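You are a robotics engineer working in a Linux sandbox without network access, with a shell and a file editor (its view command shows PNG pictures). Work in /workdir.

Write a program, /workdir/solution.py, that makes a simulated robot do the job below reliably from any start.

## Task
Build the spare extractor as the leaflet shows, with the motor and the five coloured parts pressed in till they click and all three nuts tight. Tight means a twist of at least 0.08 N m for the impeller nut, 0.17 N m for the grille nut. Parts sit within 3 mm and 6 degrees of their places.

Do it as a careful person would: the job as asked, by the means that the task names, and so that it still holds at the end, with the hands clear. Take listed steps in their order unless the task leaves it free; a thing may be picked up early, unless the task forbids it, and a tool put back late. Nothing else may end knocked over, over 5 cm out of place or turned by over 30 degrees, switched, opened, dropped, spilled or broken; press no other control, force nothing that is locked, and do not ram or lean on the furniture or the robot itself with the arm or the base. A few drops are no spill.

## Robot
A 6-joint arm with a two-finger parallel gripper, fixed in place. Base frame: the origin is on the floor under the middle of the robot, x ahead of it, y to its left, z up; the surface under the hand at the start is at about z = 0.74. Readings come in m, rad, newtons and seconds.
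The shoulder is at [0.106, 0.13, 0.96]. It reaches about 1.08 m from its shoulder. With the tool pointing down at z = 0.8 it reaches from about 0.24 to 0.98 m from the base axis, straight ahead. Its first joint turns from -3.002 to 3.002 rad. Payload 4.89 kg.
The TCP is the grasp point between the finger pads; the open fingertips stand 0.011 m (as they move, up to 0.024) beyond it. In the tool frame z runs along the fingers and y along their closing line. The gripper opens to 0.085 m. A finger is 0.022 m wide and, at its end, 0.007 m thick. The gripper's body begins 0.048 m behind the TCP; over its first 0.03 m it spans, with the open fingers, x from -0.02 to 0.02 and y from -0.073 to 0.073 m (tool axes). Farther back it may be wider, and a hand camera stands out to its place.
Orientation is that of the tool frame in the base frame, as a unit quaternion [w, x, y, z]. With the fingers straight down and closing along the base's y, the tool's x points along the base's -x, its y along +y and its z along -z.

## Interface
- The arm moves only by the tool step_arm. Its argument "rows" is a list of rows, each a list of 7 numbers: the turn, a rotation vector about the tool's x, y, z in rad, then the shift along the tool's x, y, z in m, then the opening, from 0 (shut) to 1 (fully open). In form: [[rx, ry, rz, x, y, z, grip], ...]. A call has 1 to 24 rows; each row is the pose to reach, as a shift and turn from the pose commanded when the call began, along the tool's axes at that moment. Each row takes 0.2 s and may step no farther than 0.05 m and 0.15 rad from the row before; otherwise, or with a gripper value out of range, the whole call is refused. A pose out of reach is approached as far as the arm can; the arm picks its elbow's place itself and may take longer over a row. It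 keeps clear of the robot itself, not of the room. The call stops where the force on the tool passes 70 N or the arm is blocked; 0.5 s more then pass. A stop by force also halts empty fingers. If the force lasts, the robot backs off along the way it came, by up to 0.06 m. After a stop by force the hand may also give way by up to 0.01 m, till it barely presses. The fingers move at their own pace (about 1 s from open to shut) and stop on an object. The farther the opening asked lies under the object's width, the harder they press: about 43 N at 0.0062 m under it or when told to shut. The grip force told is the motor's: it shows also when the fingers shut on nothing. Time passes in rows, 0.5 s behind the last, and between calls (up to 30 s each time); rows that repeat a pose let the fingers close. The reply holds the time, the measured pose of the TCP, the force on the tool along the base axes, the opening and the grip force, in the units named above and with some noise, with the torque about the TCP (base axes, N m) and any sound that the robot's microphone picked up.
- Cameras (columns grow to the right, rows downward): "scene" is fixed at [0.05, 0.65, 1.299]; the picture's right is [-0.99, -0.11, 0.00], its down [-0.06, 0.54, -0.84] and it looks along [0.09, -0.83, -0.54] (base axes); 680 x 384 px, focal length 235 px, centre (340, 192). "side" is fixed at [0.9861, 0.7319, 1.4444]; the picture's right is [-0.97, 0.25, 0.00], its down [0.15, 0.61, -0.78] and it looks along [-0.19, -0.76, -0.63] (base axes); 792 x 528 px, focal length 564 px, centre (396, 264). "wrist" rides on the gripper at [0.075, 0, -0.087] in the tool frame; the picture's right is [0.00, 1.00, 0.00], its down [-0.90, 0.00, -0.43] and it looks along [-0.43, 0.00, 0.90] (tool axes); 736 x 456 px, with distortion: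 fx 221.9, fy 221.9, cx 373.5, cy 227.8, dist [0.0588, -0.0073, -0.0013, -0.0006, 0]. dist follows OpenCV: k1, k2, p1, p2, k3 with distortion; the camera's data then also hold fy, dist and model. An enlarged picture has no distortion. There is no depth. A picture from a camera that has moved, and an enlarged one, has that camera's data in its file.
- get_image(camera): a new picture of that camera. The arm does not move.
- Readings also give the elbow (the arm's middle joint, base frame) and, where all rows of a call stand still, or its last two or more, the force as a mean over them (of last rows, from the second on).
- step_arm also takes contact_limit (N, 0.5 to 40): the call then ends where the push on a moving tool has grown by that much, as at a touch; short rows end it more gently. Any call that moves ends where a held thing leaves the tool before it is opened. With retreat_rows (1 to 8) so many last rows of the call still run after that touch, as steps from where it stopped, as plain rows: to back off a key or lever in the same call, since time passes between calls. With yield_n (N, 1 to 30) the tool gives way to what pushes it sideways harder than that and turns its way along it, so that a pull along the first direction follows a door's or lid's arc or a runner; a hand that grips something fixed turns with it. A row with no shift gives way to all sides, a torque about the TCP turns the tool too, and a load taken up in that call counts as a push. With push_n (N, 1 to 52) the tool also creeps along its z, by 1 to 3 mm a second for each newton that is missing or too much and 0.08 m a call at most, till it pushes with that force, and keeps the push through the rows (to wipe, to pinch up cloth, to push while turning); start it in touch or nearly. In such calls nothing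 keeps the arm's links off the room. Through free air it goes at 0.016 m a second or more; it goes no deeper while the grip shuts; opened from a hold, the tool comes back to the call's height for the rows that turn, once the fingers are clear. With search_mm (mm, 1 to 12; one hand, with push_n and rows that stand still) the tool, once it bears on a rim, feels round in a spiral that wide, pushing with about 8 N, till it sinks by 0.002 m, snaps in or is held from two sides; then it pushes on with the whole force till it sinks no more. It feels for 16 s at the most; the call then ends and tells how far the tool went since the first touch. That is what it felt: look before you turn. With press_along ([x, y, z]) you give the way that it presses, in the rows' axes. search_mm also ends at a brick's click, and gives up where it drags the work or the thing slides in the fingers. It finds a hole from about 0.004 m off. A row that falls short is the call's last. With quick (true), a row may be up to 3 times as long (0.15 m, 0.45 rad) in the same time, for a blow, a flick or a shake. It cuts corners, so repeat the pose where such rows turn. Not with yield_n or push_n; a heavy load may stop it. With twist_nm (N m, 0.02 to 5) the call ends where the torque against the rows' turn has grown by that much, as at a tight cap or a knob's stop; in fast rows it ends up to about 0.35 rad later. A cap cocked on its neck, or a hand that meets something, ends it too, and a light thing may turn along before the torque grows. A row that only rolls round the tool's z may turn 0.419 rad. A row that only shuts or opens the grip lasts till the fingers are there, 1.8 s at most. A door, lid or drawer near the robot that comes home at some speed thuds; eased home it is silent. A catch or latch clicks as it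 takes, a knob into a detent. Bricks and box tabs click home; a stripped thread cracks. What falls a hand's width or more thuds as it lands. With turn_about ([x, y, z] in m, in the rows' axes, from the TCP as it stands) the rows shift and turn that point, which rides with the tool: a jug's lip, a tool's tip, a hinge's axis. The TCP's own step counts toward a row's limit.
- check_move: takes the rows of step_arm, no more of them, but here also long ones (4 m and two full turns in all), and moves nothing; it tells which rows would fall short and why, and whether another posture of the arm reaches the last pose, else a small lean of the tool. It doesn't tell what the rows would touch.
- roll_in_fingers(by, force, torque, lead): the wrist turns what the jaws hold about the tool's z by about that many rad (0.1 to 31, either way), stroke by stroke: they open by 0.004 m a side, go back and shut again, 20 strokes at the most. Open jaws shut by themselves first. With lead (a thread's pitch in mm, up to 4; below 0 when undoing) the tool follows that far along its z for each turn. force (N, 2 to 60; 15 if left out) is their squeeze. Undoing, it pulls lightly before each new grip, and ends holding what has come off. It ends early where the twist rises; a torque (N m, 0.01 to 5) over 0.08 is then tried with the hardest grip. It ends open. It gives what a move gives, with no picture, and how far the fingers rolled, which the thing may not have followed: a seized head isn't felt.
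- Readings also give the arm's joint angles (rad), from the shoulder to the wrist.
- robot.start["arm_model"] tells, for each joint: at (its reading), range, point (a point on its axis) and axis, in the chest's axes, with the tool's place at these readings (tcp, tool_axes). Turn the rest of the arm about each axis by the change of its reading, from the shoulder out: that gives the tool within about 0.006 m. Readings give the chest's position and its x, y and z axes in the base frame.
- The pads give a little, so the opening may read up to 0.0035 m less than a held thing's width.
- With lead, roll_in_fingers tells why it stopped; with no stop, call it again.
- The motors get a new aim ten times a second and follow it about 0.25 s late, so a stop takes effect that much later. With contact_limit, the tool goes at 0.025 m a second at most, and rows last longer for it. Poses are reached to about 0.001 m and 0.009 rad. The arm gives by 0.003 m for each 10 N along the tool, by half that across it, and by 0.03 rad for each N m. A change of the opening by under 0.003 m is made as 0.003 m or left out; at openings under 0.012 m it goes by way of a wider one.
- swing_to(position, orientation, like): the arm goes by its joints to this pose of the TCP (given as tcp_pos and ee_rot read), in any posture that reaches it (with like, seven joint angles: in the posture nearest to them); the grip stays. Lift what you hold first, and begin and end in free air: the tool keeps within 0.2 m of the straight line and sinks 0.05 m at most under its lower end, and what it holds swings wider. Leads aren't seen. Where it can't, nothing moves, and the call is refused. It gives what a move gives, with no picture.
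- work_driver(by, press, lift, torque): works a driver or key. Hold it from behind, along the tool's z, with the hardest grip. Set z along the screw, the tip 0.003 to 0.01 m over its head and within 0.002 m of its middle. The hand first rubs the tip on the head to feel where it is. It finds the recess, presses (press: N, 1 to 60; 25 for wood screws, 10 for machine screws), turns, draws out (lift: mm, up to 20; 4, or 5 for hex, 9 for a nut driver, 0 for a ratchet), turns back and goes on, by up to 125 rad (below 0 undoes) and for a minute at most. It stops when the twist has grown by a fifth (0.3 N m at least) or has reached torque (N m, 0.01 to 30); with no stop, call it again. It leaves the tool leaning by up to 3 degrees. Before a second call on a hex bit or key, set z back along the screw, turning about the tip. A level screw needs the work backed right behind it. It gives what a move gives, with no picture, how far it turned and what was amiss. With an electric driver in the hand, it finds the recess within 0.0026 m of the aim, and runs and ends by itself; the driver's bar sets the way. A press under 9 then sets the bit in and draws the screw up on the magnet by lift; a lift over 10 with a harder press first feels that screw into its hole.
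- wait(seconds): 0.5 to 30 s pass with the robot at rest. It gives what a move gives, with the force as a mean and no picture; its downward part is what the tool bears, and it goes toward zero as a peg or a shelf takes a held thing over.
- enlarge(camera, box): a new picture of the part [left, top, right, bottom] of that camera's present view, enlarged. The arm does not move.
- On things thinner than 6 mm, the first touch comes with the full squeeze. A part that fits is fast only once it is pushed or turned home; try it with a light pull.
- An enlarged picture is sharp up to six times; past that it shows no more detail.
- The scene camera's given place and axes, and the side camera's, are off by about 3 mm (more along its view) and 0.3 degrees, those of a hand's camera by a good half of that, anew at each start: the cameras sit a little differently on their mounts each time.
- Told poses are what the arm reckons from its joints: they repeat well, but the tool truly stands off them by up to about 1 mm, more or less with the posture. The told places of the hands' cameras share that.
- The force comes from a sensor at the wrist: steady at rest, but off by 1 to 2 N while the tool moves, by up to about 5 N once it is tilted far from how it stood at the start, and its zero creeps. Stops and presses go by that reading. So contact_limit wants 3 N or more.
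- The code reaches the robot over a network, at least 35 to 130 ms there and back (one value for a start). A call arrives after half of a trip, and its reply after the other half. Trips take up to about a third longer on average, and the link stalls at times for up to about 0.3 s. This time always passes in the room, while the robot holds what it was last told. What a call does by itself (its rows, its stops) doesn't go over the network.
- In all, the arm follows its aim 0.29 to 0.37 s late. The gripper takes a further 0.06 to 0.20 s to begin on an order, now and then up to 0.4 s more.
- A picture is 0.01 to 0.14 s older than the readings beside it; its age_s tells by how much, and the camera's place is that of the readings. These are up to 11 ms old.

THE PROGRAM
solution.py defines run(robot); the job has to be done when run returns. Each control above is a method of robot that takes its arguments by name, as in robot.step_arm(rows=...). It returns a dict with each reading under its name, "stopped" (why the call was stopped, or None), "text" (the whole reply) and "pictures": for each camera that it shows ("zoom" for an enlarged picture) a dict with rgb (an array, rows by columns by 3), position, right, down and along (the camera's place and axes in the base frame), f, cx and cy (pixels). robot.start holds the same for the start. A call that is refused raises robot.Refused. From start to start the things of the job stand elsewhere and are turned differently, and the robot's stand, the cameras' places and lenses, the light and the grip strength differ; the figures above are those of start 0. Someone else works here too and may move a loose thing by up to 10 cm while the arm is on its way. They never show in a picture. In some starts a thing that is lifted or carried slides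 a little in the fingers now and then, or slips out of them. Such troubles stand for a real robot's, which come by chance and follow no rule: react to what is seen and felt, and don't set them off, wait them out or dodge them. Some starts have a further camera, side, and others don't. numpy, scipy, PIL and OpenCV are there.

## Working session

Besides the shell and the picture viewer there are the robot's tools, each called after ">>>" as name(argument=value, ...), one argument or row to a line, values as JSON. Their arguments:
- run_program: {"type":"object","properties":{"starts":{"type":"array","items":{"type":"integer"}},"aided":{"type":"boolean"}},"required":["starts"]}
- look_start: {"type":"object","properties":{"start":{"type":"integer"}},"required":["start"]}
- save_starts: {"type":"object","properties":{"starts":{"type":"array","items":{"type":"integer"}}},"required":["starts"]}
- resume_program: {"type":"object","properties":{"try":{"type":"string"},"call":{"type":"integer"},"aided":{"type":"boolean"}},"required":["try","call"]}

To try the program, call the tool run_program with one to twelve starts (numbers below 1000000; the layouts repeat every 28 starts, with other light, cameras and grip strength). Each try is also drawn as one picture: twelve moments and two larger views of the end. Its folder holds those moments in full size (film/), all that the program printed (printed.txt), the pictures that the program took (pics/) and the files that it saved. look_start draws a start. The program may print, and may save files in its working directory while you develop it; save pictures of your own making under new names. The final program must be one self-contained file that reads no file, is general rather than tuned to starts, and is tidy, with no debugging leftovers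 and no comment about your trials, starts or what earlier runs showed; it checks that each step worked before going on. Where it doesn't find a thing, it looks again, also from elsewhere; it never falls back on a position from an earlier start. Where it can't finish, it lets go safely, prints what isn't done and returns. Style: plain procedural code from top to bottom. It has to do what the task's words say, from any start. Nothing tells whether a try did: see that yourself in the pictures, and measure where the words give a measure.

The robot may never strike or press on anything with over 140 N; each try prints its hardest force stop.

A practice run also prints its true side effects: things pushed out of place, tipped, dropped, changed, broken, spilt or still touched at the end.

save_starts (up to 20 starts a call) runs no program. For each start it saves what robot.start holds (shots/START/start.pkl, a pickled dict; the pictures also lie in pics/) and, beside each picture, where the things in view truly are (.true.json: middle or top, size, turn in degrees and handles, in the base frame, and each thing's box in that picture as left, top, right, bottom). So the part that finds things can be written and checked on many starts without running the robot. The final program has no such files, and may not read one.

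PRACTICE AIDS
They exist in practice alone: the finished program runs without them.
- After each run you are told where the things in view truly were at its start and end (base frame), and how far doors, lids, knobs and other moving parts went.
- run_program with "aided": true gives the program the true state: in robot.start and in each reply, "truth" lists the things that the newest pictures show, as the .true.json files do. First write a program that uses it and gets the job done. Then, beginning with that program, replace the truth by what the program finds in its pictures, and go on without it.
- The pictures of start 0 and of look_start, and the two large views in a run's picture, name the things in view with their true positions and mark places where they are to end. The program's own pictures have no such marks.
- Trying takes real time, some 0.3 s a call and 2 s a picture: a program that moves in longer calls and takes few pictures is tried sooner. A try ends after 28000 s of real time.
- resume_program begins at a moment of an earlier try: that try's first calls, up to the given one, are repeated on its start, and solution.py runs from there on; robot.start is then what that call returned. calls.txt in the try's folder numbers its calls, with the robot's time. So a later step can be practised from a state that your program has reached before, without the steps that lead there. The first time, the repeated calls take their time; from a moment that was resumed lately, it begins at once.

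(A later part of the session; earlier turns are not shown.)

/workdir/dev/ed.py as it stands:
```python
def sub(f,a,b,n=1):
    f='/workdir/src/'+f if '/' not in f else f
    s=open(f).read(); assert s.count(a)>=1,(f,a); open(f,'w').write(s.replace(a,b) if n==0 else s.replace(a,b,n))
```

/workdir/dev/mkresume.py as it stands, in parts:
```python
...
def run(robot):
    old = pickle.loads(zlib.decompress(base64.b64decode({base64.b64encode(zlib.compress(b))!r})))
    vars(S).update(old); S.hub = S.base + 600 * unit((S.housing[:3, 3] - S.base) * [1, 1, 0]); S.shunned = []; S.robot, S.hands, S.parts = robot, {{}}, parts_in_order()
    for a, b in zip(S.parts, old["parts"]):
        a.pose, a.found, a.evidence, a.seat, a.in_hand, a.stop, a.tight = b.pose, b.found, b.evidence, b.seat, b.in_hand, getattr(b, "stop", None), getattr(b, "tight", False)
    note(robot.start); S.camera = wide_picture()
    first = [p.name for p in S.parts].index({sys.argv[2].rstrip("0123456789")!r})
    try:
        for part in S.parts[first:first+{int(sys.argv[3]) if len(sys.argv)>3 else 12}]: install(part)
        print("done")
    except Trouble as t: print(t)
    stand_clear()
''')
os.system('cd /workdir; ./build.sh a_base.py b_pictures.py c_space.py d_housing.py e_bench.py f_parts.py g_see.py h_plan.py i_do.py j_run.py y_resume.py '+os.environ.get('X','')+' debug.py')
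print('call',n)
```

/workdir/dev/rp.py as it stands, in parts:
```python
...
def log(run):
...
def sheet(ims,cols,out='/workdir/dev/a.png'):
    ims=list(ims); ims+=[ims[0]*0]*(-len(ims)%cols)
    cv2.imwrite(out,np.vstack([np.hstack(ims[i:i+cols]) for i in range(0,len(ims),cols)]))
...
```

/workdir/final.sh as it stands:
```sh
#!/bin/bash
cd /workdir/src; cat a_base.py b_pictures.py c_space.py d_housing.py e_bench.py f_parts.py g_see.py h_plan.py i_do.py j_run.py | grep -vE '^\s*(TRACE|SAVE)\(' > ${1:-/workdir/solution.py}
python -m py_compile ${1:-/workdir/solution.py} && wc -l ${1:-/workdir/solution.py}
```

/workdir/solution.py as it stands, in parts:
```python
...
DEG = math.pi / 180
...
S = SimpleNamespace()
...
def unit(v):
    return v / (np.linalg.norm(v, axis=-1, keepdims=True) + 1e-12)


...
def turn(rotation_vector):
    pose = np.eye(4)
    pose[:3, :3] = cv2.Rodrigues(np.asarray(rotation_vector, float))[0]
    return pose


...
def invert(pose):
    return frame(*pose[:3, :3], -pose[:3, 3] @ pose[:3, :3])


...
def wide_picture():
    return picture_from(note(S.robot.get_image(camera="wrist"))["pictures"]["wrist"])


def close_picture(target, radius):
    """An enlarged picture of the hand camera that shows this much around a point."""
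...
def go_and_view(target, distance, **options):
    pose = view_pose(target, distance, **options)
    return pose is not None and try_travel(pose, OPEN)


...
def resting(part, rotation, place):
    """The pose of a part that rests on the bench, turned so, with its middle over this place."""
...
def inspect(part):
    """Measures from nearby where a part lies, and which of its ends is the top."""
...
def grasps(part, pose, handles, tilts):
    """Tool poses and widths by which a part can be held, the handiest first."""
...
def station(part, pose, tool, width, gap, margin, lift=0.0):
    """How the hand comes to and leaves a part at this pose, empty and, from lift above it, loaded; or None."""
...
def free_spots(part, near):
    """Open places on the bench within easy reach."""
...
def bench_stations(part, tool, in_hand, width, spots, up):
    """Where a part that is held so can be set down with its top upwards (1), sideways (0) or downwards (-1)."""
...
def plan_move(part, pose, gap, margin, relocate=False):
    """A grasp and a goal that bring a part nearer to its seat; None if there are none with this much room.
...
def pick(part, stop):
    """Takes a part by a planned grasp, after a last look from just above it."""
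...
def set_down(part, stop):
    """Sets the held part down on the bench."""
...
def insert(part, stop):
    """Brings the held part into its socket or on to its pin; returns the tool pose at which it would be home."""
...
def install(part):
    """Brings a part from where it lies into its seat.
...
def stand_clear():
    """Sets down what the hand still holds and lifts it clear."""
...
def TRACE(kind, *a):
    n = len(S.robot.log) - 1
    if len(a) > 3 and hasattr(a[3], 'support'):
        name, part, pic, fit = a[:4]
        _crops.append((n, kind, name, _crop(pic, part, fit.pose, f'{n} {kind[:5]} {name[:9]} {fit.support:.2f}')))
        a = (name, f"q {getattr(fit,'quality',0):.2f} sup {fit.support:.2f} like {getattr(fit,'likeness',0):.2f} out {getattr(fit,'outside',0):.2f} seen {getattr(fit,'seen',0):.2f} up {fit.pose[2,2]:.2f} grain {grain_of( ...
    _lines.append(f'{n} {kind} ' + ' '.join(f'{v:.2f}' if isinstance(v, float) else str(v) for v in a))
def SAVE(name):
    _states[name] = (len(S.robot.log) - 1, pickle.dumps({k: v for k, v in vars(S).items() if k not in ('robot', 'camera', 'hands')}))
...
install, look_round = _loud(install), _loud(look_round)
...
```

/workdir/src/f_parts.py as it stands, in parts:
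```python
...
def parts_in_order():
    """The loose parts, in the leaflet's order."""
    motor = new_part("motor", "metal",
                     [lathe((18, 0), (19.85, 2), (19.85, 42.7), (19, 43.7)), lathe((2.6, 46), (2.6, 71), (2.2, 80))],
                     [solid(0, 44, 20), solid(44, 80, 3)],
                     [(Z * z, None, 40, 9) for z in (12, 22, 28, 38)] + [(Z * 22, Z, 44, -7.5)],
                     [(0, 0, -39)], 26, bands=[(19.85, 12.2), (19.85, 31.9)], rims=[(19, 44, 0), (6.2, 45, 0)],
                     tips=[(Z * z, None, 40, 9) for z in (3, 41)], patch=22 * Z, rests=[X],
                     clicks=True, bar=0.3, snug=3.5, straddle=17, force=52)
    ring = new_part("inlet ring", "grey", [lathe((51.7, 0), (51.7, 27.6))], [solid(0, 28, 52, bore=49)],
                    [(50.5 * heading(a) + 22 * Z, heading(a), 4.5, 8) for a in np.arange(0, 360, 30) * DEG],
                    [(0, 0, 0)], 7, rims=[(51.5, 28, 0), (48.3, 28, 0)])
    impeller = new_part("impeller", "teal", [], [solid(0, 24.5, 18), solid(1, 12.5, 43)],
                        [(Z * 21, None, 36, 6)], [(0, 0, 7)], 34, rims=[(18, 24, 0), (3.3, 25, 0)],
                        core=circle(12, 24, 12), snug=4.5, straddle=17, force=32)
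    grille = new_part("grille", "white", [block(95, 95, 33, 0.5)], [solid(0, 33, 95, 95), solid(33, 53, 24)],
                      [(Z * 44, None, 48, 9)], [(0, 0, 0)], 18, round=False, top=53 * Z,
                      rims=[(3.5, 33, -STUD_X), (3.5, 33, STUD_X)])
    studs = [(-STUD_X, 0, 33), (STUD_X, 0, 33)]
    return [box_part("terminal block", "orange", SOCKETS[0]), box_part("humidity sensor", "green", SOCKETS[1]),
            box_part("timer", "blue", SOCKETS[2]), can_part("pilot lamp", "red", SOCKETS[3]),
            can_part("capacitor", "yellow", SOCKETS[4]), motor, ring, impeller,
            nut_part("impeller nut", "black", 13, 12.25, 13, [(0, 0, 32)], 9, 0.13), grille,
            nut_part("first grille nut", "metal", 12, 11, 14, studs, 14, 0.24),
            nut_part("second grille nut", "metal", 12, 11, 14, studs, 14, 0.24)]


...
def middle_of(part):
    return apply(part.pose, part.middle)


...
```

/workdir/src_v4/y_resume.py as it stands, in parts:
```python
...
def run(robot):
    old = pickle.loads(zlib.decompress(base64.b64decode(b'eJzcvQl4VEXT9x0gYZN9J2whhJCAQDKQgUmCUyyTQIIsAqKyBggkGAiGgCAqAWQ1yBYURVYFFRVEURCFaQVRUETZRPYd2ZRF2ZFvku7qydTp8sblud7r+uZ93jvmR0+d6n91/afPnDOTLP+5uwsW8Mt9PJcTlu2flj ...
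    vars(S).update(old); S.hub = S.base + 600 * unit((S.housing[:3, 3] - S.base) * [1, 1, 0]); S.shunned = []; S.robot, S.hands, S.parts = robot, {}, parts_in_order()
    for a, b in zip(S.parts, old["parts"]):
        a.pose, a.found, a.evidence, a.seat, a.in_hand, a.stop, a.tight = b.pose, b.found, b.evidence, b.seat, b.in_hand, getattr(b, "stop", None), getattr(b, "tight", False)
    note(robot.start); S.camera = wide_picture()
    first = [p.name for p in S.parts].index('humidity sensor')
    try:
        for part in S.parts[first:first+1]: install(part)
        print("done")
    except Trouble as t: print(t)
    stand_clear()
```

>>> run_program(
  starts=[117,119,121,122,123,125,126,127,128,129,130,132],
  aided=false,
)

```text
start 117: the program ran to its end; ended at 1901 s after 810 calls; force stops 0; side effects: none; picture: runs/038_start117/film.png
truly, at the start (base frame, m): inlet ring middle [0.581, -0.565, 0.754], turned -112.0 degrees; fan impeller middle [0.706, -0.633, 0.752], turned -144.0 degrees; fan grille middle [1.117, -0.158, 0.766], turned -44.0 degrees; timer module middle [0.599, -0.405, 0.751], turned 13.0 degrees; humidity sensor middle [0.623, -0.456, 0.749], turned -146.0 degrees; terminal block middle [0.666, -0.379, 0.748], turned 124.0 degrees; motor capacitor middle [0.962, -0.047, 0.75], turned 15.0 degrees; pilot lamp middle [0.862, 0.001, 0.747], turned 45.0 degrees; fan motor middle [0.76, -0.441, 0.76], turned -75.0 degrees; impeller nut middle [0.572, -0.347, 0.746], turned 5.0 degrees; grille nut middle [0.829, -0.133, 0.747], turned 73.0 degrees; grille nut middle [0.668, -0.502, 0.747], turned -46.0 degrees
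truly, at the end (base frame, m): inlet ring middle [0.87, -0.304, 0.813], turned -80.0 degrees; fan impeller middle [0.869, -0.306, 0.819], turned -99.0 degrees; fan grille middle [0.869, -0.304, 0.825], turned -135.0 degrees; timer module middle [0.867, -0.208, 0.812], turned 45.0 degrees; humidity sensor middle [0.772, -0.303, 0.813], turned 44.0 degrees; terminal block middle [0.966, -0.31, 0.812], turned -135.0 degrees; motor capacitor middle [0.87, -0.4, 0.812], turned 100.0 degrees; pilot lamp middle [0.817, -0.251, 0.813], turned 109.0 degrees; fan motor middle [0.87, -0.304, 0.8], turned -66.0 degrees; impeller nut middle [0.87, -0.304, 0.838], turned 16.0 degrees; grille nut middle [0.923, -0.251, 0.839], turned 56.0 degrees; grille nut middle [0.816, -0.358, 0.839], turned -54.0 degrees; extractor fan leaflet middle [1.059, -0.567, 0.873], turned -141.0 degrees
the arm was stopped: stopped in row 5: the held thing left the tool; the commanded pose is now the measured one
the arm was stopped: stopped in row 7: the held thing left the tool; the commanded pose is now the measured one
The extractor is built.
calls 811 pictures 154 robot time 1900.5 cpu 44

start 119: the program ran to its end; ended at 1756 s after 729 calls; force stops 0; side effects: none; picture: runs/038_start119/film.png
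truly, at the start (base frame, m): inlet ring middle [0.773, -0.342, 0.754], turned -134.0 degrees; fan impeller middle [0.798, -0.116, 0.752], turned -168.0 degrees; fan grille middle [0.826, 0.448, 0.766], turned -148.0 degrees; timer module middle [0.615, -0.288, 0.751], turned -66.0 degrees; humidity sensor middle [0.711, -0.037, 0.749], turned -33.0 degrees; terminal block middle [0.623, -0.125, 0.748], turned -57.0 degrees; motor capacitor middle [0.584, 0.449, 0.75], turned -95.0 degrees; pilot lamp middle [0.629, 0.363, 0.747], turned 175.0 degrees; fan motor middle [0.633, 0.056, 0.76], turned 85.0 degrees; impeller nut middle [0.649, 0.239, 0.746], turned 145.0 degrees; grille nut middle [0.617, 0.309, 0.747], turned -106.0 degrees; grille nut middle [0.655, 0.564, 0.747], turned 43.0 degrees
truly, at the end (base frame, m): inlet ring middle [0.78, 0.15, 0.813], turned -107.0 degrees; fan impeller middle [0.779, 0.149, 0.819], turned -144.0 degrees; fan grille middle [0.78, 0.15, 0.825], turned -90.0 degrees; timer module middle [0.71, 0.216, 0.812], turned 90.0 degrees; humidity sensor middle [0.71, 0.082, 0.813], turned 91.0 degrees; terminal block middle [0.852, 0.214, 0.812], turned 90.0 degrees; motor capacitor middle [0.848, 0.082, 0.812], turned 123.0 degrees; pilot lamp middle [0.705, 0.15, 0.813], turned -96.0 degrees; fan motor middle [0.78, 0.15, 0.8], turned 113.0 degrees; impeller nut middle [0.78, 0.15, 0.838], turned 153.0 degrees; grille nut middle [0.78, 0.226, 0.839], turned -109.0 degrees; grille nut middle [0.78, 0.074, 0.839], turned -9.0 degrees; extractor fan leaflet middle [1.088, 0.13, 0.873], turned -92.0 degrees
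The extractor is built.
calls 730 pictures 137 robot time 1756.4 cpu 37

start 121: the program ran to its end; ended at 1856 s after 770 calls; force stops 0; side effects: none; picture: runs/038_start121/film.png
truly, at the start (base frame, m): inlet ring middle [0.471, -0.432, 0.754], turned -41.0 degrees; fan impeller middle [0.801, -0.343, 0.752], turned -89.0 degrees; fan grille middle [1.087, 0.066, 0.766], turned -9.0 degrees; timer module middle [0.603, -0.408, 0.751], turned -8.0 degrees; humidity sensor middle [0.557, -0.347, 0.749], turned 78.0 degrees; terminal block middle [0.826, -0.521, 0.748], turned 94.0 degrees; motor capacitor middle [0.833, 0.055, 0.75], turned 107.0 degrees; pilot lamp middle [0.727, -0.067, 0.747], turned 131.0 degrees; fan motor middle [0.958, -0.244, 0.76], turned 115.0 degrees; impeller nut middle [0.785, -0.016, 0.746], turned -93.0 degrees; grille nut middle [0.778, -0.088, 0.747], turned -95.0 degrees; grille nut middle [0.687, -0.155, 0.747], turned -160.0 degrees
truly, at the end (base frame, m): inlet ring middle [0.87, -0.162, 0.813], turned -7.0 degrees; fan impeller middle [0.87, -0.164, 0.819], turned -84.0 degrees; fan grille middle [0.87, -0.163, 0.825], turned 45.0 degrees; timer module middle [0.867, -0.067, 0.813], turned 45.0 degrees; humidity sensor middle [0.772, -0.161, 0.813], turned 45.0 degrees; terminal block middle [0.966, -0.168, 0.812], turned -135.0 degrees; motor capacitor middle [0.87, -0.259, 0.813], turned 99.0 degrees; pilot lamp middle [0.817, -0.11, 0.813], turned 93.0 degrees; fan motor middle [0.87, -0.163, 0.8], turned 119.0 degrees; impeller nut middle [0.87, -0.163, 0.838], turned -105.0 degrees; grille nut middle [0.923, -0.109, 0.839], turned 68.0 degrees; grille nut middle [0.816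, -0.217, 0.839], turned -178.0 degrees; extractor fan leaflet middle [1.09, -0.373, 0.873], turned -127.0 degrees
The extractor is built.
calls 771 pictures 143 robot time 1856.1 cpu 40

start 122: the program ran to its end; ended at 1939 s after 871 calls; force stops 0; side effects: none; picture: runs/038_start122/film.png
truly, at the start (base frame, m): inlet ring middle [0.703, -0.231, 0.754], turned -35.0 degrees; fan impeller middle [0.611, 0.025, 0.752], turned -106.0 degrees; fan grille middle [0.591, 0.601, 0.766], turned -87.0 degrees; timer module middle [0.636, -0.086, 0.751], turned -57.0 degrees; humidity sensor middle [0.348, -0.059, 0.749], turned 144.0 degrees; terminal block middle [0.342, 0.062, 0.748], turned -57.0 degrees; motor capacitor middle [0.57, 0.428, 0.75], turned 16.0 degrees; pilot lamp middle [0.422, 0.598, 0.747], turned -70.0 degrees; fan motor middle [0.494, 0.033, 0.76], turned -151.0 degrees; impeller nut middle [0.405, 0.486, 0.746], turned 42.0 degrees; grille nut middle [0.682, 0.235, 0.747], turned 171.0 degrees; grille nut middle [0.419, 0.027, 0.747], turned -38.0 degrees; extractor fan leaflet middle [0.855, 0.293, 0.873], turned -100.0 degrees
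truly, at the end (base frame, m): inlet ring middle [0.53, 0.201, 0.813], turned -2.0 degrees; fan impeller middle [0.53, 0.198, 0.819], turned -89.0 degrees; fan grille middle [0.53, 0.201, 0.825], turned -90.0 degrees; timer module middle [0.46, 0.266, 0.813], turned -90.0 degrees; humidity sensor middle [0.46, 0.132, 0.813], turned 90.0 degrees; terminal block middle [0.602, 0.264, 0.813], turned 90.0 degrees; motor capacitor middle [0.598, 0.132, 0.813], turned 89.0 degrees; pilot lamp middle [0.455, 0.2, 0.813], turned 134.0 degrees; fan motor middle [0.53, 0.2, 0.8], turned 139.0 degrees; impeller nut middle [0.53, 0.2, 0.838], turned -3.0 degrees; grille nut middle [0.53, 0.276, 0.839], turned 177.0 degrees; grille nut middle [0.53, 0.124, 0.839], turned -49.0 degrees; extractor fan leaflet middle [0.855, 0.293, 0.873], turned -100.0 degrees
the arm was stopped: stopped in row 5: the held thing left the tool; the commanded pose is now the measured one
the inlet ring did not go in
The extractor is built.
calls 872 pictures 155 robot time 1939.4 cpu 41

start 123: the program ran to its end; ended at 1844 s after 762 calls; force stops 0; side effects: none; picture: runs/038_start123/film.png
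truly, at the start (base frame, m): inlet ring middle [0.594, -0.422, 0.754], turned 48.0 degrees; fan impeller middle [0.756, -0.396, 0.752], turned -150.0 degrees; fan grille middle [1.095, 0.108, 0.766], turned 13.0 degrees; timer module middle [0.516, -0.167, 0.751], turned 146.0 degrees; humidity sensor middle [0.679, -0.097, 0.749], turned 143.0 degrees; terminal block middle [0.453, -0.232, 0.748], turned -34.0 degrees; motor capacitor middle [0.675, -0.026, 0.75], turned -97.0 degrees; pilot lamp middle [0.883, -0.002, 0.747], turned 129.0 degrees; fan motor middle [0.614, -0.284, 0.76], turned -166.0 degrees; impeller nut middle [0.697, -0.223, 0.746], turned -55.0 degrees; grille nut middle [0.903, 0.053, 0.747], turned -157.0 degrees; grille nut middle [0.736, -0.048, 0.747], turned 46.0 degrees
truly, at the end (base frame, m): inlet ring middle [0.834, -0.127, 0.813], turned 68.0 degrees; fan impeller middle [0.834, -0.129, 0.819], turned -124.0 degrees; fan grille middle [0.834, -0.126, 0.825], turned -135.0 degrees; timer module middle [0.832, -0.031, 0.813], turned 45.0 degrees; humidity sensor middle [0.737, -0.126, 0.813], turned 45.0 degrees; terminal block middle [0.931, -0.133, 0.813], turned -135.0 degrees; motor capacitor middle [0.834, -0.223, 0.813], turned 90.0 degrees; pilot lamp middle [0.781, -0.074, 0.813], turned 113.0 degrees; fan motor middle [0.834, -0.127, 0.8], turned -59.0 degrees; impeller nut middle [0.834, -0.127, 0.838], turned -43.0 degrees; grille nut middle [0.888, -0.074, 0.839], turned 177.0 degrees; grille nut middle [0.781, -0.181, 0.839], turned 45.0 degrees; extractor fan leaflet middle [1.087, -0.261, 0.873], turned -134.0 degrees
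the motor has moved
The extractor is built.
calls 763 pictures 143 robot time 1843.7 cpu 38

start 125: the program ran to its end; ended at 1900 s after 808 calls; force stops 0; side effects: none; picture: runs/038_start125/film.png
truly, at the start (base frame, m): inlet ring middle [0.085, -0.652, 0.754], turned 153.0 degrees; fan impeller middle [0.309, -0.755, 0.752], turned 29.0 degrees; fan grille middle [0.738, -0.717, 0.766], turned -177.0 degrees; timer module middle [0.205, -0.869, 0.751], turned -50.0 degrees; humidity sensor middle [0.196, -0.544, 0.749], turned -123.0 degrees; terminal block middle [0.318, -0.65, 0.748], turned 47.0 degrees; motor capacitor middle [0.542, -0.607, 0.75], turned 87.0 degrees; pilot lamp middle [0.56, -0.526, 0.747], turned 120.0 degrees; fan motor middle [0.198, -0.785, 0.76], turned -12.0 degrees; impeller nut middle [0.247, -0.576, 0.746], turned -169.0 degrees; grille nut middle [0.387, -0.604, 0.747], turned -155.0 degrees; grille nut middle [0.745, -0.559, 0.747], turned 145.0 degrees
truly, at the end (base frame, m): inlet ring middle [0.499, -0.73, 0.813], turned -179.0 degrees; fan impeller middle [0.501, -0.729, 0.819], turned 37.0 degrees; fan grille middle [0.5, -0.729, 0.825], turned -180.0 degrees; timer module middle [0.566, -0.66, 0.812], turned 0.0 degrees; humidity sensor middle [0.432, -0.66, 0.813], turned 1.0 degrees; terminal block middle [0.564, -0.802, 0.812], turned 180.0 degrees; motor capacitor middle [0.432, -0.798, 0.812], turned 55.0 degrees; pilot lamp middle [0.5, -0.655, 0.813], turned 62.0 degrees; fan motor middle [0.5, -0.73, 0.8], turned 10.0 degrees; impeller nut middle [0.5, -0.73, 0.838], turned -154.0 degrees; grille nut middle [0.424, -0.73, 0.839], turned -169.0 degrees; grille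 nut middle [0.576, -0.73, 0.839], turned 131.0 degrees; extractor fan leaflet middle [0.441, -1.012, 0.873], turned 177.0 degrees
The extractor is built.
calls 809 pictures 145 robot time 1900.3 cpu 40

start 126: the program ran to its end; ended at 2126 s after 900 calls; force stops 0; side effects: none; picture: runs/038_start126/film.png
truly, at the start (base frame, m): inlet ring middle [0.487, -0.512, 0.754], turned 178.0 degrees; fan impeller middle [0.736, -0.569, 0.752], turned 157.0 degrees; fan grille middle [1.124, -0.054, 0.766], turned 63.0 degrees; timer module middle [0.528, -0.359, 0.751], turned -152.0 degrees; humidity sensor middle [0.641, -0.346, 0.749], turned -13.0 degrees; terminal block middle [0.696, -0.399, 0.748], turned -158.0 degrees; motor capacitor middle [0.91, -0.137, 0.75], turned 36.0 degrees; pilot lamp middle [0.804, -0.164, 0.747], turned 33.0 degrees; fan motor middle [0.707, -0.271, 0.76], turned -139.0 degrees; impeller nut middle [0.78, -0.214, 0.746], turned 94.0 degrees; grille nut middle [0.611, -0.296, 0.747], turned -39.0 degrees; grille nut middle [0.736, -0.155, 0.747], turned 157.0 degrees
truly, at the end (base frame, m): inlet ring middle [0.835, -0.34, 0.813], turned -160.0 degrees; fan impeller middle [0.833, -0.34, 0.819], turned 170.0 degrees; fan grille middle [0.834, -0.339, 0.825], turned -135.0 degrees; timer module middle [0.831, -0.243, 0.812], turned 45.0 degrees; humidity sensor middle [0.737, -0.338, 0.813], turned 45.0 degrees; terminal block middle [0.931, -0.345, 0.812], turned 45.0 degrees; motor capacitor middle [0.834, -0.436, 0.813], turned 120.0 degrees; pilot lamp middle [0.781, -0.287, 0.813], turned 123.0 degrees; fan motor middle [0.834, -0.34, 0.8], turned 95.0 degrees; impeller nut middle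 [0.834, -0.34, 0.838], turned 92.0 degrees; grille nut middle [0.888, -0.286, 0.839], turned -19.0 degrees; grille nut middle [0.781, -0.393, 0.839], turned 132.0 degrees; extractor fan leaflet middle [1.085, -0.493, 0.873], turned -147.0 degrees
the arm was stopped: stopped in row 13: the held thing left the tool; the commanded pose is now the measured one
the arm was stopped: stopped in row 10: the held thing left the tool; the commanded pose is now the measured one
the arm was stopped: stopped in row 9: the held thing left the tool; the commanded pose is now the measured one
the arm was stopped: stopped in row 7: the held thing left the tool; the commanded pose is now the measured one
The extractor is built.
calls 901 pictures 169 robot time 2126.2 cpu 46

start 127: the program ran to its end; ended at 1829 s after 764 calls; force stops 0; side effects: none; picture: runs/038_start127/film.png
truly, at the start (base frame, m): inlet ring middle [0.718, -0.446, 0.754], turned 118.0 degrees; fan impeller middle [0.87, -0.175, 0.752], turned 89.0 degrees; fan grille middle [0.717, 0.249, 0.766], turned -106.0 degrees; timer module middle [0.856, -0.048, 0.751], turned 175.0 degrees; humidity sensor middle [0.711, -0.165, 0.749], turned -58.0 degrees; terminal block middle [0.596, -0.387, 0.748], turned -111.0 degrees; motor capacitor middle [0.604, 0.083, 0.75], turned -37.0 degrees; pilot lamp middle [0.524, 0.159, 0.747], turned 120.0 degrees; fan motor middle [0.716, -0.267, 0.76], turned -24.0 degrees; impeller nut middle [0.516, 0.081, 0.746], turned 86.0 degrees; grille nut middle [0.553, -0.157, 0.747], turned 99.0 degrees; grille nut middle [0.604, 0.004, 0.747], turned 134.0 degrees
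truly, at the end (base frame, m): inlet ring middle [0.73, 0.0, 0.813], turned 155.0 degrees; fan impeller middle [0.73, 0.002, 0.819], turned 94.0 degrees; fan grille middle [0.729, 0.001, 0.825], turned -90.0 degrees; timer module middle [0.66, 0.066, 0.813], turned 90.0 degrees; humidity sensor middle [0.66, -0.068, 0.813], turned -90.0 degrees; terminal block middle [0.802, 0.064, 0.813], turned 90.0 degrees; motor capacitor middle [0.798, -0.068, 0.813], turned 111.0 degrees; pilot lamp middle [0.655, 0.0, 0.813], turned 126.0 degrees; fan motor middle [0.73, 0.0, 0.8], turned 91.0 degrees; impeller nut middle [0.73, 0.0, 0.838], turned 74.0 degrees; grille nut middle [0.73, -0.076, 0.839], turned 94.0 degrees; grille nut middle [0.73, 0.076, 0.839], turned 130.0 degrees; extractor fan leaflet middle [1.063, -0.035, 0.873], turned -94.0 degrees
the arm was stopped: stopped in row 9: the held thing left the tool; the commanded pose is now the measured one
The extractor is built.
calls 765 pictures 147 robot time 1829.3 cpu 41

start 128: the program ran to its end; ended at 1857 s after 727 calls; force stops 0; side effects: none; picture: runs/038_start128/film.png
truly, at the start (base frame, m): inlet ring middle [0.599, -0.496, 0.754], turned -15.0 degrees; fan impeller middle [0.711, -0.406, 0.752], turned 159.0 degrees; fan grille middle [1.048, -0.006, 0.766], turned -147.0 degrees; timer module middle [0.409, -0.382, 0.751], turned 121.0 degrees; humidity sensor middle [0.403, -0.467, 0.749], turned 151.0 degrees; terminal block middle [0.615, -0.358, 0.748], turned -81.0 degrees; motor capacitor middle [0.733, -0.064, 0.75], turned -145.0 degrees; pilot lamp middle [0.926, 0.152, 0.747], turned 151.0 degrees; fan motor middle [0.565, -0.174, 0.76], turned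 75.0 degrees; impeller nut middle [0.864, -0.046, 0.746], turned 18.0 degrees; grille nut middle [0.5, -0.331, 0.747], turned 4.0 degrees; grille nut middle [0.622, -0.245, 0.747], turned -179.0 degrees
truly, at the end (base frame, m): inlet ring middle [0.799, -0.234, 0.813], turned 24.0 degrees; fan impeller middle [0.798, -0.233, 0.819], turned 169.0 degrees; fan grille middle [0.799, -0.234, 0.825], turned -135.0 degrees; timer module middle [0.796, -0.137, 0.813], turned 44.0 degrees; humidity sensor middle [0.701, -0.232, 0.812], turned 44.0 degrees; terminal block middle [0.895, -0.239, 0.813], turned -135.0 degrees; motor capacitor middle [0.799, -0.33, 0.813], turned 92.0 degrees; pilot lamp middle [0.746, -0.18, 0.813], turned 100.0 degrees; fan motor middle [0.799, -0.233, 0.8], turned 85.0 degrees; impeller nut middle [0.799, -0.233, 0.838], turned 4.0 degrees; grille nut middle [0.853, -0.18, 0.839], turned 22.0 degrees; grille nut middle [0.745, -0.287, 0.839], turned 127.0 degrees; extractor fan leaflet middle [1.051, -0.404, 0.873], turned -136.0 degrees
The extractor is built.
calls 728 pictures 134 robot time 1857.3 cpu 36

start 129: the program ran to its end; ended at 1901 s after 810 calls; force stops 0; side effects: none; picture: runs/038_start129/film.png
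truly, at the start (base frame, m): inlet ring middle [0.46, -0.471, 0.754], turned 118.0 degrees; fan impeller middle [0.629, -0.54, 0.752], turned -20.0 degrees; fan grille middle [1.056, -0.035, 0.766], turned -128.0 degrees; timer module middle [0.431, -0.325, 0.751], turned -171.0 degrees; humidity sensor middle [0.666, -0.369, 0.749], turned -126.0 degrees; terminal block middle [0.585, -0.368, 0.748], turned -172.0 degrees; motor capacitor middle [0.931, 0.086, 0.75], turned 11.0 degrees; pilot lamp middle [0.699, -0.072, 0.747], turned -22.0 degrees; fan motor middle [0.559, -0.254, 0.76], turned -78.0 degrees; impeller nut middle [0.566, -0.645, 0.746], turned 23.0 degrees; grille nut middle [0.78, -0.064, 0.747], turned -113.0 degrees; grille nut middle [0.501, -0.336, 0.747], turned -155.0 degrees
truly, at the end (base frame, m): inlet ring middle [0.764, -0.269, 0.813], turned 163.0 degrees; fan impeller middle [0.765, -0.269, 0.819], turned 4.0 degrees; fan grille middle [0.764, -0.268, 0.825], turned 46.0 degrees; timer module middle [0.761, -0.173, 0.813], turned -135.0 degrees; humidity sensor middle [0.666, -0.267, 0.812], turned -135.0 degrees; terminal block middle [0.86, -0.275, 0.813], turned -135.0 degrees; motor capacitor middle [0.764, -0.365, 0.812], turned 108.0 degrees; pilot lamp middle [0.711, -0.216, 0.813], turned 107.0 degrees; fan motor middle [0.764, -0.269, 0.8], turned 13.0 degrees; impeller nut middle [0.764, -0.269, 0.838], turned 60.0 degrees; grille nut middle [0.817, -0.215, 0.839], turned -135.0 degrees; grille nut middle [0.71, -0.323, 0.839], turned -153.0 degrees; extractor fan leaflet middle [0.952, -0.532, 0.873], turned -141.0 degrees
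the arm was stopped: stopped in row 21: the held thing left the tool; the commanded pose is now the measured one
the second grille nut has moved
the arm was stopped: stopped in row 4: the held thing left the tool; the commanded pose is now the measured one
The extractor is built.
calls 811 pictures 158 robot time 1900.9 cpu 45

start 130: the program ran to its end; ended at 1825 s after 780 calls; force stops 0; side effects: none; picture: runs/038_start130/film.png
truly, at the start (base frame, m): inlet ring middle [0.575, -0.028, 0.754], turned -134.0 degrees; fan impeller middle [0.841, 0.204, 0.752], turned -111.0 degrees; fan grille middle [0.722, 0.741, 0.766], turned 84.0 degrees; timer module middle [0.75, -0.08, 0.751], turned 54.0 degrees; humidity sensor middle [0.739, 0.185, 0.749], turned -4.0 degrees; terminal block middle [0.671, 0.207, 0.748], turned -157.0 degrees; motor capacitor middle [0.613, 0.58, 0.75], turned 142.0 degrees; pilot lamp middle [0.573, 0.391, 0.747], turned 7.0 degrees; fan motor middle [0.71, 0.084, 0.76], turned -56.0 degrees; impeller nut middle [0.593, 0.327, 0.746], turned -171.0 degrees; grille nut middle [0.523, 0.381, 0.747], turned 101.0 degrees; grille nut middle [0.869, 0.582, 0.747], turned 175.0 degrees
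truly, at the end (base frame, m): inlet ring middle [0.73, 0.401, 0.813], turned -89.0 degrees; fan impeller middle [0.731, 0.399, 0.819], turned -82.0 degrees; fan grille middle [0.731, 0.401, 0.825], turned 90.0 degrees; timer module middle [0.66, 0.466, 0.813], turned 90.0 degrees; humidity sensor middle [0.66, 0.332, 0.812], turned 90.0 degrees; terminal block middle [0.802, 0.464, 0.813], turned 90.0 degrees; motor capacitor middle [0.798, 0.332, 0.813], turned -113.0 degrees; pilot lamp middle [0.655, 0.4, 0.813], turned 141.0 degrees; fan motor middle [0.73, 0.4, 0.8], turned 147.0 degrees; impeller nut middle [0.73, 0.4, 0.838], turned -161.0 degrees; grille nut middle [0.73, 0.324, 0.839], turned 69.0 degrees; grille nut middle [0.73, 0.476, 0.839], turned -47.0 degrees; extractor fan leaflet middle [1.065, 0.433, 0.873], turned -101.0 degrees
The extractor is built.
calls 781 pictures 141 robot time 1825.1 cpu 37

start 132: the program ran to its end; ended at 1946 s after 819 calls; force stops 0; side effects: none; picture: runs/038_start132/film.png
truly, at the start (base frame, m): inlet ring middle [0.599, -0.379, 0.754], turned -107.0 degrees; fan impeller middle [0.468, -0.106, 0.752], turned -123.0 degrees; fan grille middle [0.957, 0.116, 0.766], turned -92.0 degrees; timer module middle [0.796, -0.239, 0.751], turned -84.0 degrees; humidity sensor middle [0.346, -0.251, 0.749], turned -42.0 degrees; terminal block middle [0.414, -0.251, 0.748], turned -147.0 degrees; motor capacitor middle [0.68, 0.043, 0.75], turned 158.0 degrees; pilot lamp middle [0.821, 0.248, 0.747], turned 106.0 degrees; fan motor middle [0.57, -0.176, 0.76], turned -152.0 degrees; impeller nut middle [0.634, -0.225, 0.746], turned -70.0 degrees; grille nut middle [0.657,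 0.143, 0.747], turned 112.0 degrees; grille nut middle [0.766, 0.039, 0.747], turned 105.0 degrees
truly, at the end (base frame, m): inlet ring middle [0.728, -0.092, 0.813], turned -85.0 degrees; fan impeller middle [0.728, -0.093, 0.819], turned -113.0 degrees; fan grille middle [0.728, -0.093, 0.825], turned -135.0 degrees; timer module middle [0.725, 0.004, 0.812], turned 45.0 degrees; humidity sensor middle [0.631, -0.091, 0.813], turned -135.0 degrees; terminal block middle [0.824, -0.098, 0.813], turned 45.0 degrees; motor capacitor middle [0.728, -0.188, 0.813], turned 97.0 degrees; pilot lamp middle [0.675, -0.039, 0.813], turned -144.0 degrees; fan motor middle [0.728, -0.092, 0.8], turned 109.0 degrees; impeller nut middle [0.728, -0.092, 0.838], turned -63.0 degrees; grille nut middle [0.782, -0.038, 0.839], turned 90.0 degrees; grille nut middle [0.675, -0.146, 0.839], turned 74.0 degrees; extractor fan leaflet middle [0.928, -0.35, 0.873], turned -126.0 degrees
the arm was stopped: stopped in row 12: the held thing left the tool; the commanded pose is now the measured one
The extractor is built.
calls 820 pictures 157 robot time 1945.9 cpu 44
```

```bash
cd /workdir; ls runs | tail -13; for r in runs/038_*; do grep -B3 -E "STOPPED.*(force|blocked|left|leant)" $r/trace.txt | grep -E " grip |STOPPED|HEARD" | cut -c1-70 | sed "s|^|$(basename $r) |"; done; echo; grep -E "inlet ring|hook|TROUBLE" runs/038_start122/trace.txt | cut -c1-190
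```

```text
037_start96
038_start117
038_start119
038_start121
038_start122
038_start123
038_start125
038_start126
038_start127
038_start128
038_start129
038_start130
038_start132
038_start117 457 grip motor 40.00 40 [ 0.2 -0.4  0.8]
038_start117 459 STOPPED stopped in row 5: the held thing left the tool; the comman
038_start117 593 grip impeller 35.60 36 [ 0.3 -0.5  0.8]
038_start117 595 STOPPED stopped in row 7: the held thing left the tool; the comman
038_start122 358 grip capacitor 19.60 19.60 [-0.6 -0.1  2. ]
038_start122 360 STOPPED stopped in row 5: the held thing left the tool; the comman
038_start126 96 grip terminal block 40.00 40.00 [ 0.2 -0.2 -0.5]
038_start126 98 STOPPED stopped in row 13: the held thing left the tool; the comman
038_start126 139 grip terminal block 40.00 40.00 [-0.1 -1.3 -1.6]
038_start126 141 STOPPED stopped in row 10: the held thing left the tool; the comma
038_start126 250 grip humidity sensor 18.10 18.00 [ 0.  -0.5  0.7]
038_start126 252 STOPPED stopped in row 9: the held thing left the tool; the comman
038_start126 635 grip inlet ring 4.30 4.50 [-0.5 -0.4  1.3]
038_start126 637 STOPPED stopped in row 7: the held thing left the tool; the comman
038_start127 450 grip motor 39.50 40 [-0.1 -0.6 -0.3]
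038_start127 452 STOPPED stopped in row 9: the held thing left the tool; the comman
038_start129 170 grip humidity sensor 25.80 26.00 [ 1.3  1.5 -0.7]
038_start129 172 STOPPED stopped in row 21: the held thing left the tool; the comma
038_start129 755 grip second grille nut 23.10 24 [1.9 1.4 1.3]
038_start129 756 STOPPED stopped in row 4: the held thing left the tool; the comman
038_start132 251 grip timer 36.00 36.00 [-1.  -0.5  0.4]
038_start132 253 STOPPED stopped in row 12: the held thing left the tool; the comma

44 identify inlet ring q 0.72 sup 0.75 like 0.96 out 0.00 seen 1.00 up 1.00 grain 0.56 err None 0.45
360 TROUBLE the arm was stopped: stopped in row 5: the held thing left the tool; the commanded pose is now the measured one
509 identify inlet ring q 0.87 sup 0.93 like 0.94 out 0.00 seen 1.00 up 1.00 grain 0.42 err None 0.45
509 move inlet ring 0.00 -1.00 4.50 18.50 (0, 0, 0) [ 0.  0. 32.] [ 0.  0. 32.]
514 hover inlet ring q 0.76 sup 0.83 like 0.91 out 0.00 seen 0.82 up 1.00 grain 0.37 err None [-0.31  0.48  0.  ]
520 grip inlet ring 4.00 4.50 [-0.4 -0.1 -1. ]
523 inhand inlet ring q 0.63 sup 0.63 like 1.00 out 0.00 seen 0.69 up 1.00 grain 0.34 err None [ 0.56 -1.74  0.82] 271 147 399 firm
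526 seat inlet ring sup 0.78 share 0.41 [0.1  0.1  0.13]
527 inhand inlet ring q 0.57 sup 0.65 like 1.00 out 0.17 seen 0.66 up 1.00 grain 0.34 err None [ 0.25 -0.71 -0.03] 268 328 359 firm
532 hook1 3.14 [-0.2 -1.  -1. ]
533 hook2 1.79 [-1.1 -0.4 -1.5]
534 hook3 2.14 [-1.3 -0.4 -0.8]
536 insert inlet ring 0 0 2.21 [ 0.06 -1.27] [-1.4 -0.5 -0.7]
538 inhand inlet ring q 0.45 sup 0.63 like 1.00 out 0.40 seen 0.67 up 1.00 grain 0.34 err None [ 0.44 -0.   -0.22] 280 339 279 firm
543 hook1 4.09 [-1.3 -0.5 -1.2]
544 hook2 1.88 [-1.5 -0.3 -1.1]
545 hook3 1.99 [-1.7 -0.6 -0.5]
547 insert inlet ring 0 0 2.36 [ 0.41 -1.6 ] [-1.  -0.6 -0.6]
549 inhand inlet ring q 0.52 sup 0.63 like 1.00 out 0.25 seen 0.68 up 1.00 grain 0.34 err None [-0.29 -0.   -0.04] 274 314 273 firm
554 hook1 4.16 [-1.2 -0.3 -1.5]
555 hook2 1.95 [-0.8 -0.3 -1.7]
556 hook3 2.06 [-0.7 -0.3 -1.6]
558 insert inlet ring 1.20 0 2.14 [ 0.68 -1.22] [-0.3  0.2 -0.9]
560 inhand inlet ring q 0.61 sup 0.71 like 1.00 out 0.20 seen 0.65 up 1.00 grain 0.34 err None [ 0.03 -0.34  0.17] 231 353 231 firm
566 hook1 4.73 [-1.6 -0.3  0.7]
567 hook2 1.25 [-2.9  0.5  0.2]
568 hook3 1.93 [-1.3 -0.2 -0.4]
570 insert inlet ring -1.20 0 3.43 [-0.28 -2.75] [-1.8 -0.8 -0.8]
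572 inhand inlet ring q 0.41 sup 0.49 like 1.00 out 0.25 seen 0.69 up 1.00 grain 0.34 err None [0.35 0.77 0.31] 357 393 345 firm
576 hook1 3.26 [-1.2 -0.2 -1.8]
577 hook2 1.54 [-1.6  0.  -1.3]
578 hook3 2.06 [-1.5 -0.2 -1.4]
580 insert inlet ring 0 1.20 4.30 [ 0.59 -2.76] [-1.7 -0.3 -0.3]
582 inhand inlet ring q 0.45 sup 0.51 like 1.00 out 0.17 seen 0.69 up 1.00 grain 0.34 err None [ 0.19 -0.01 -0.04] 354 369 348 firm
586 hook1 3.14 [-0.8 -0.5 -1.2]
587 hook2 0.92 [-1.6  0.2 -1.9]
588 hook3 1.84 [-2.   0.3 -1.3]
590 insert inlet ring 0 -1.20 2.68 [-0.63 -1.58] [-1.8  0.3 -1.7]
592 inhand inlet ring q 0.42 sup 0.48 like 1.00 out 0.17 seen 0.66 up 1.00 grain 0.34 err None [-0.15 -0.46  0.23] 375 365 341 firm
598 hook1 4.26 [-0.5 -0.4 -0.8]
599 hook2 1.64 [-1.1  0.  -1.9]
600 hook3 1.66 [-1.5 -0.1 -1.2]
602 insert inlet ring 2.50 0 2.74 [ 1.2  -2.14] [-1.4 -0.2 -0.9]
604 inhand inlet ring q 0.60 sup 0.70 like 1.00 out 0.20 seen 0.66 up 1.00 grain 0.34 err None [-0.29 -0.1  -0.33] 229 323 185 firm
610 hook1 5.97 [-1.3 -0.3 -1.4]
611 hook2 0.79 [-1.8  0.5 -1.3]
612 hook3 6.07 [-1.8  0.3 -1. ]
614 insert inlet ring -2.50 0 7.35 [ 0.41 -1.56] [-2.   0.2 -1.1]
615 TROUBLE the inlet ring did not go in
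619 inhand inlet ring q 0.62 sup 0.69 like 0.91 out 0.00 seen 0.64 up 1.00 grain 0.34 err None [-0.48 -0.11 -0.07] 234 349 342 firm
625 setdown inlet ring 2.32
630 identify inlet ring q 0.87 sup 0.91 like 0.97 out 0.01 seen 1.00 up 1.00 grain 0.42 err None 0.45
630 move inlet ring 0.00 -1.00 4.50 18.50 (0, 0, 0) [ 0.  0. 32.] [ 0.  0. 32.]
635 hover inlet ring q 0.82 sup 0.83 like 0.98 out 0.00 seen 0.83 up 1.00 grain 0.37 err None [-0.44 -0.29  0.  ]
641 grip inlet ring 4.40 4.50 [-0.7  0.  -1.4]
644 inhand inlet ring q 0.72 sup 0.72 like 1.00 out 0.00 seen 0.71 up 1.00 grain 0.34 err None [ 1.19  0.46 -0.21] 208 182 181 firm
647 seat inlet ring sup 0.68 share 0.40 [ 0.14 -0.13  0.01]
648 inhand inlet ring q 0.77 sup 0.77 like 1.00 out 0.00 seen 0.72 up 1.00 grain 0.34 err None [ 0.2   0.37 -0.22] 177 182 423 firm
651 hook1 4.12 [-0.5 -0.5 -1.3]
652 hook2 0.65 [-0.7 -1.  -1.5]
653 hook3 0.02 [-0.3 -0.4 -1.2]
655 insert inlet ring 0 0 0.18 [-0.57  0.59] [-1.4  0.  -0.9]
660 top inlet ring -0.21 False
661 pressed inlet ring -0.21 False
```

```bash
cd /workdir; python - <<'E'
import sys; sys.path.insert(0,'dev')
from ed import sub
sub('f_parts.py','''[(0, 0, 0)], 7, rims=[(51.5, 28, 0), (48.3, 28, 0)])''','''[(0, 0, 0)], 7, rims=[(51.5, 28, 0), (48.3, 28, 0)], snug=4.5)''')
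E
cat > src/z_exp.py <<'E'


def lay_on_edge(part):
    inspect(part)
    spots = free_spots(part, part.pose[:3, 3])
    for tool, width in grasps(part, part.pose, part.handles, (45, 50)):
        S.patience = 400
        start = station(part, part.pose, tool, width, 7, 5)
        goal = start and next(bench_stations(part, tool, invert(tool) @ part.pose, width, spots, 0), None)
        if goal:
            pick(part, start); set_down(part, goal)
            print(part.name, 'laid', part.pose[:3, 2], middle_of(part))
            return
    print('no way', part.name)


def experiment():
    for i in (8, 10, 11):
        part = S.parts[i]
        lay_on_edge(part)
        axis = part.pose[:3, 2]
        for d, dist in ((-Z, 290), (-Z, 150), (unit(axis - 1.5 * Z), 150), (unit(-axis - 1.5 * Z), 150), (unit(np.cross(axis, Z) - 2 * Z), 150)):
            if go_and_view(middle_of(part), dist, directions=[d], slack=25):
                wide_picture(); close_picture(middle_of(part), 30); TRACE('view', part.name, d, dist)
    SAVE('impeller nut0')
E
python dev/mkresume.py 038_start127 | tr ',' '\n' | grep -E "impeller|grille" ; X=z_exp.py python dev/mkresume.py 038_start127 'impeller nut0' 1; python - <<'E'
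s=open('/workdir/solution.py').read()
a="        for part in S.parts[first:first+1]: install(part)\n"
assert a in s
open('/workdir/solution.py','w').write(s.replace(a,"        experiment()\n").replace("    stand_clear()\n\n\ndef lay_on","\n\ndef lay_on"))
E
```

```text
 'impeller0': 577
 'impeller nut0': 609
 'grille0': 648
 'first grille nut0': 678
 'second grille nut0': 717}
1987 /workdir/solution.py
call 609
```

>>> resume_program(
  try="038_start127",
  call=609,
  aided=true,
)

```text
start 127: the program ran to its end; ended at 1142 s after 56 calls; force stops 0; side effects: none; picture: runs/039_start127/film.png
truly, at the start (base frame, m): inlet ring middle [0.718, -0.446, 0.754], turned 118.0 degrees; fan impeller middle [0.87, -0.175, 0.752], turned 89.0 degrees; fan grille middle [0.717, 0.249, 0.766], turned -106.0 degrees; timer module middle [0.856, -0.048, 0.751], turned 175.0 degrees; humidity sensor middle [0.711, -0.165, 0.749], turned -58.0 degrees; terminal block middle [0.596, -0.387, 0.748], turned -111.0 degrees; motor capacitor middle [0.604, 0.083, 0.75], turned -37.0 degrees; pilot lamp middle [0.524, 0.159, 0.747], turned 120.0 degrees; fan motor middle [0.716, -0.267, 0.76], turned -24.0 degrees; impeller nut middle [0.516, 0.081, 0.746], turned 86.0 degrees; grille nut middle [0.553, -0.157, 0.747], turned 99.0 degrees; grille nut middle [0.604, 0.004, 0.747], turned 134.0 degrees
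truly, at the end (base frame, m): inlet ring middle [0.73, 0.0, 0.813], turned 155.0 degrees; fan impeller middle [0.73, 0.002, 0.819], turned 94.0 degrees; fan grille middle [0.717, 0.249, 0.766], turned -106.0 degrees; timer module middle [0.66, 0.066, 0.813], turned 90.0 degrees; humidity sensor middle [0.66, -0.068, 0.813], turned -90.0 degrees; terminal block middle [0.802, 0.064, 0.813], turned 90.0 degrees; motor capacitor middle [0.798, -0.068, 0.813], turned 111.0 degrees; pilot lamp middle [0.655, 0.0, 0.813], turned 126.0 degrees; fan motor middle [0.73, 0.0, 0.8], turned 92.0 degrees; impeller nut middle [0.516, 0.081, 0.746], turned 86.0 degrees; grille nut middle [0.553, -0.157, 0.747], turned 99.0 degrees; grille nut middle [0.604, 0.004, 0.747], turned 134.0 degrees
no way impeller nut
no way first grille nut
no way second grille nut
done
calls 57 pictures 37 robot time 1141.5 cpu 4
```

```bash
cd /workdir; python - <<'E'
s=open('src/z_exp.py').read()
s=s.replace('''    for tool, width in grasps(part, part.pose, part.handles, (45, 50)):
''','''    lying = resting(part, turn(X * math.pi / 2), spots[0]); S.patience = 400
    a, b = plan_move(part, lying, 7, 5); in_hand, width = invert(a.tool) @ a.pose, a.width
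    for tool in [part.pose @ turn(Z * k * DEG) @ invert(in_hand) for k in range(0, 360, 20)]:
''')
open('src/z_exp.py','w').write(s)
E
X=z_exp.py python dev/mkresume.py 038_start127 'impeller nut0' 1; python - <<'E'
s=open('/workdir/solution.py').read()
a="        for part in S.parts[first:first+1]: install(part)\n"
assert a in s
open('/workdir/solution.py','w').write(s.replace(a,"        experiment()\n").replace("    stand_clear()\n\n\ndef lay_on","\n\ndef lay_on"))
E
```

```text
1989 /workdir/solution.py
call 609
```

>>> resume_program(
  try="038_start127",
  call=609,
  aided=true,
)

```text
start 127: the program ran to its end; ended at 1242 s after 100 calls; force stops 0; side effects: none; picture: runs/040_start127/film.png
truly, at the start (base frame, m): inlet ring middle [0.718, -0.446, 0.754], turned 118.0 degrees; fan impeller middle [0.87, -0.175, 0.752], turned 89.0 degrees; fan grille middle [0.717, 0.249, 0.766], turned -106.0 degrees; timer module middle [0.856, -0.048, 0.751], turned 175.0 degrees; humidity sensor middle [0.711, -0.165, 0.749], turned -58.0 degrees; terminal block middle [0.596, -0.387, 0.748], turned -111.0 degrees; motor capacitor middle [0.604, 0.083, 0.75], turned -37.0 degrees; pilot lamp middle [0.524, 0.159, 0.747], turned 120.0 degrees; fan motor middle [0.716, -0.267, 0.76], turned -24.0 degrees; impeller nut middle [0.516, 0.081, 0.746], turned 86.0 degrees; grille nut middle [0.553, -0.157, 0.747], turned 99.0 degrees; grille nut middle [0.604, 0.004, 0.747], turned 134.0 degrees
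truly, at the end (base frame, m): inlet ring middle [0.73, 0.0, 0.813], turned 155.0 degrees; fan impeller middle [0.73, 0.002, 0.819], turned 94.0 degrees; fan grille middle [0.717, 0.249, 0.766], turned -106.0 degrees; timer module middle [0.66, 0.066, 0.813], turned 90.0 degrees; humidity sensor middle [0.66, -0.068, 0.813], turned -90.0 degrees; terminal block middle [0.802, 0.064, 0.813], turned 90.0 degrees; motor capacitor middle [0.798, -0.068, 0.813], turned 111.0 degrees; pilot lamp middle [0.655, 0.0, 0.813], turned 126.0 degrees; fan motor middle [0.73, 0.0, 0.8], turned 92.0 degrees; impeller nut middle [0.54, 0.34, 0.753], turned -163.0 degrees; grille nut middle [0.56, -0.18, 0.752], turned -8.0 degrees; grille nut middle [0.604, 0.004, 0.747], turned 134.0 degrees
impeller nut laid [ 0.3  -0.95  0.  ] [540.14 339.74 752.96]
no way first grille nut
second grille nut laid [-0.13 -0.99  0.  ] [ 560.46 -180.3   752.01]
done
calls 101 pictures 42 robot time 1241.5 cpu 4
```

```bash
cd /workdir; grep view runs/040_start127/trace.txt; python - <<'E'
import sys; sys.path.insert(0,'dev')
import rp,cv2,numpy as np
L=rp.log('040_start127'); calls=[int(l.split()[0]) for l in open('runs/040_start127/trace.txt') if ' view ' in l]
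ims=[]
for c in calls:
    im=cv2.imread(L[c][2]['pictures']['zoom']['file']); h,w=im.shape[:2]; ims.append(cv2.resize(im[:,w//2-h//2:w//2+h//2],(270,270),interpolation=cv2.INTER_AREA))
rp.sheet(ims,5)
print([t for t in L[calls[-1]][2]['truth'] if 'nut' in t['name']])
E
```

```text
27 view impeller nut [-0. -0. -1.] 290
30 view impeller nut [-0. -0. -1.] 150
33 view impeller nut [ 0.17 -0.53 -0.83] 150
37 view impeller nut [-0.17  0.53 -0.83] 150
40 view impeller nut [-0.43 -0.14 -0.89] 150
46 view first grille nut [-0. -0. -1.] 290
49 view first grille nut [-0. -0. -1.] 150
52 view first grille nut [-0. -0. -1.] 150
55 view first grille nut [ 0.  0. -1.] 150
58 view first grille nut [-0.  0. -1.] 150
85 view second grille nut [-0. -0. -1.] 290
88 view second grille nut [-0. -0. -1.] 150
91 view second grille nut [-0.07 -0.55 -0.83] 150
95 view second grille nut [ 0.07  0.55 -0.83] 150
100 view second grille nut [-0.44  0.06 -0.89] 150
[{'name': 'impeller nut', 'centre': [0.54, 0.34, 0.753], 'size': [0.026, 0.026, 0.013], 'yaw': -163.0, 'tilt': 90, 'foot_top_z': [0.738, 0.768]}, {'name': 'grille nut', 'centre': [0.56, -0.18, 0.752], 'size': [0.024, 0.024, 0.014], 'yaw': -8.0, 'tilt': 90, 'foot_top_z': [0.737, 0.766]}, {'name': 'grille nut', 'centre': [0.604, 0.004, 0.747], 'size': [0.024, 0.024, 0.014], 'yaw': 134.0, 'tilt': 0, 'foot_top_z': [0.74, 0.754]}]
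```

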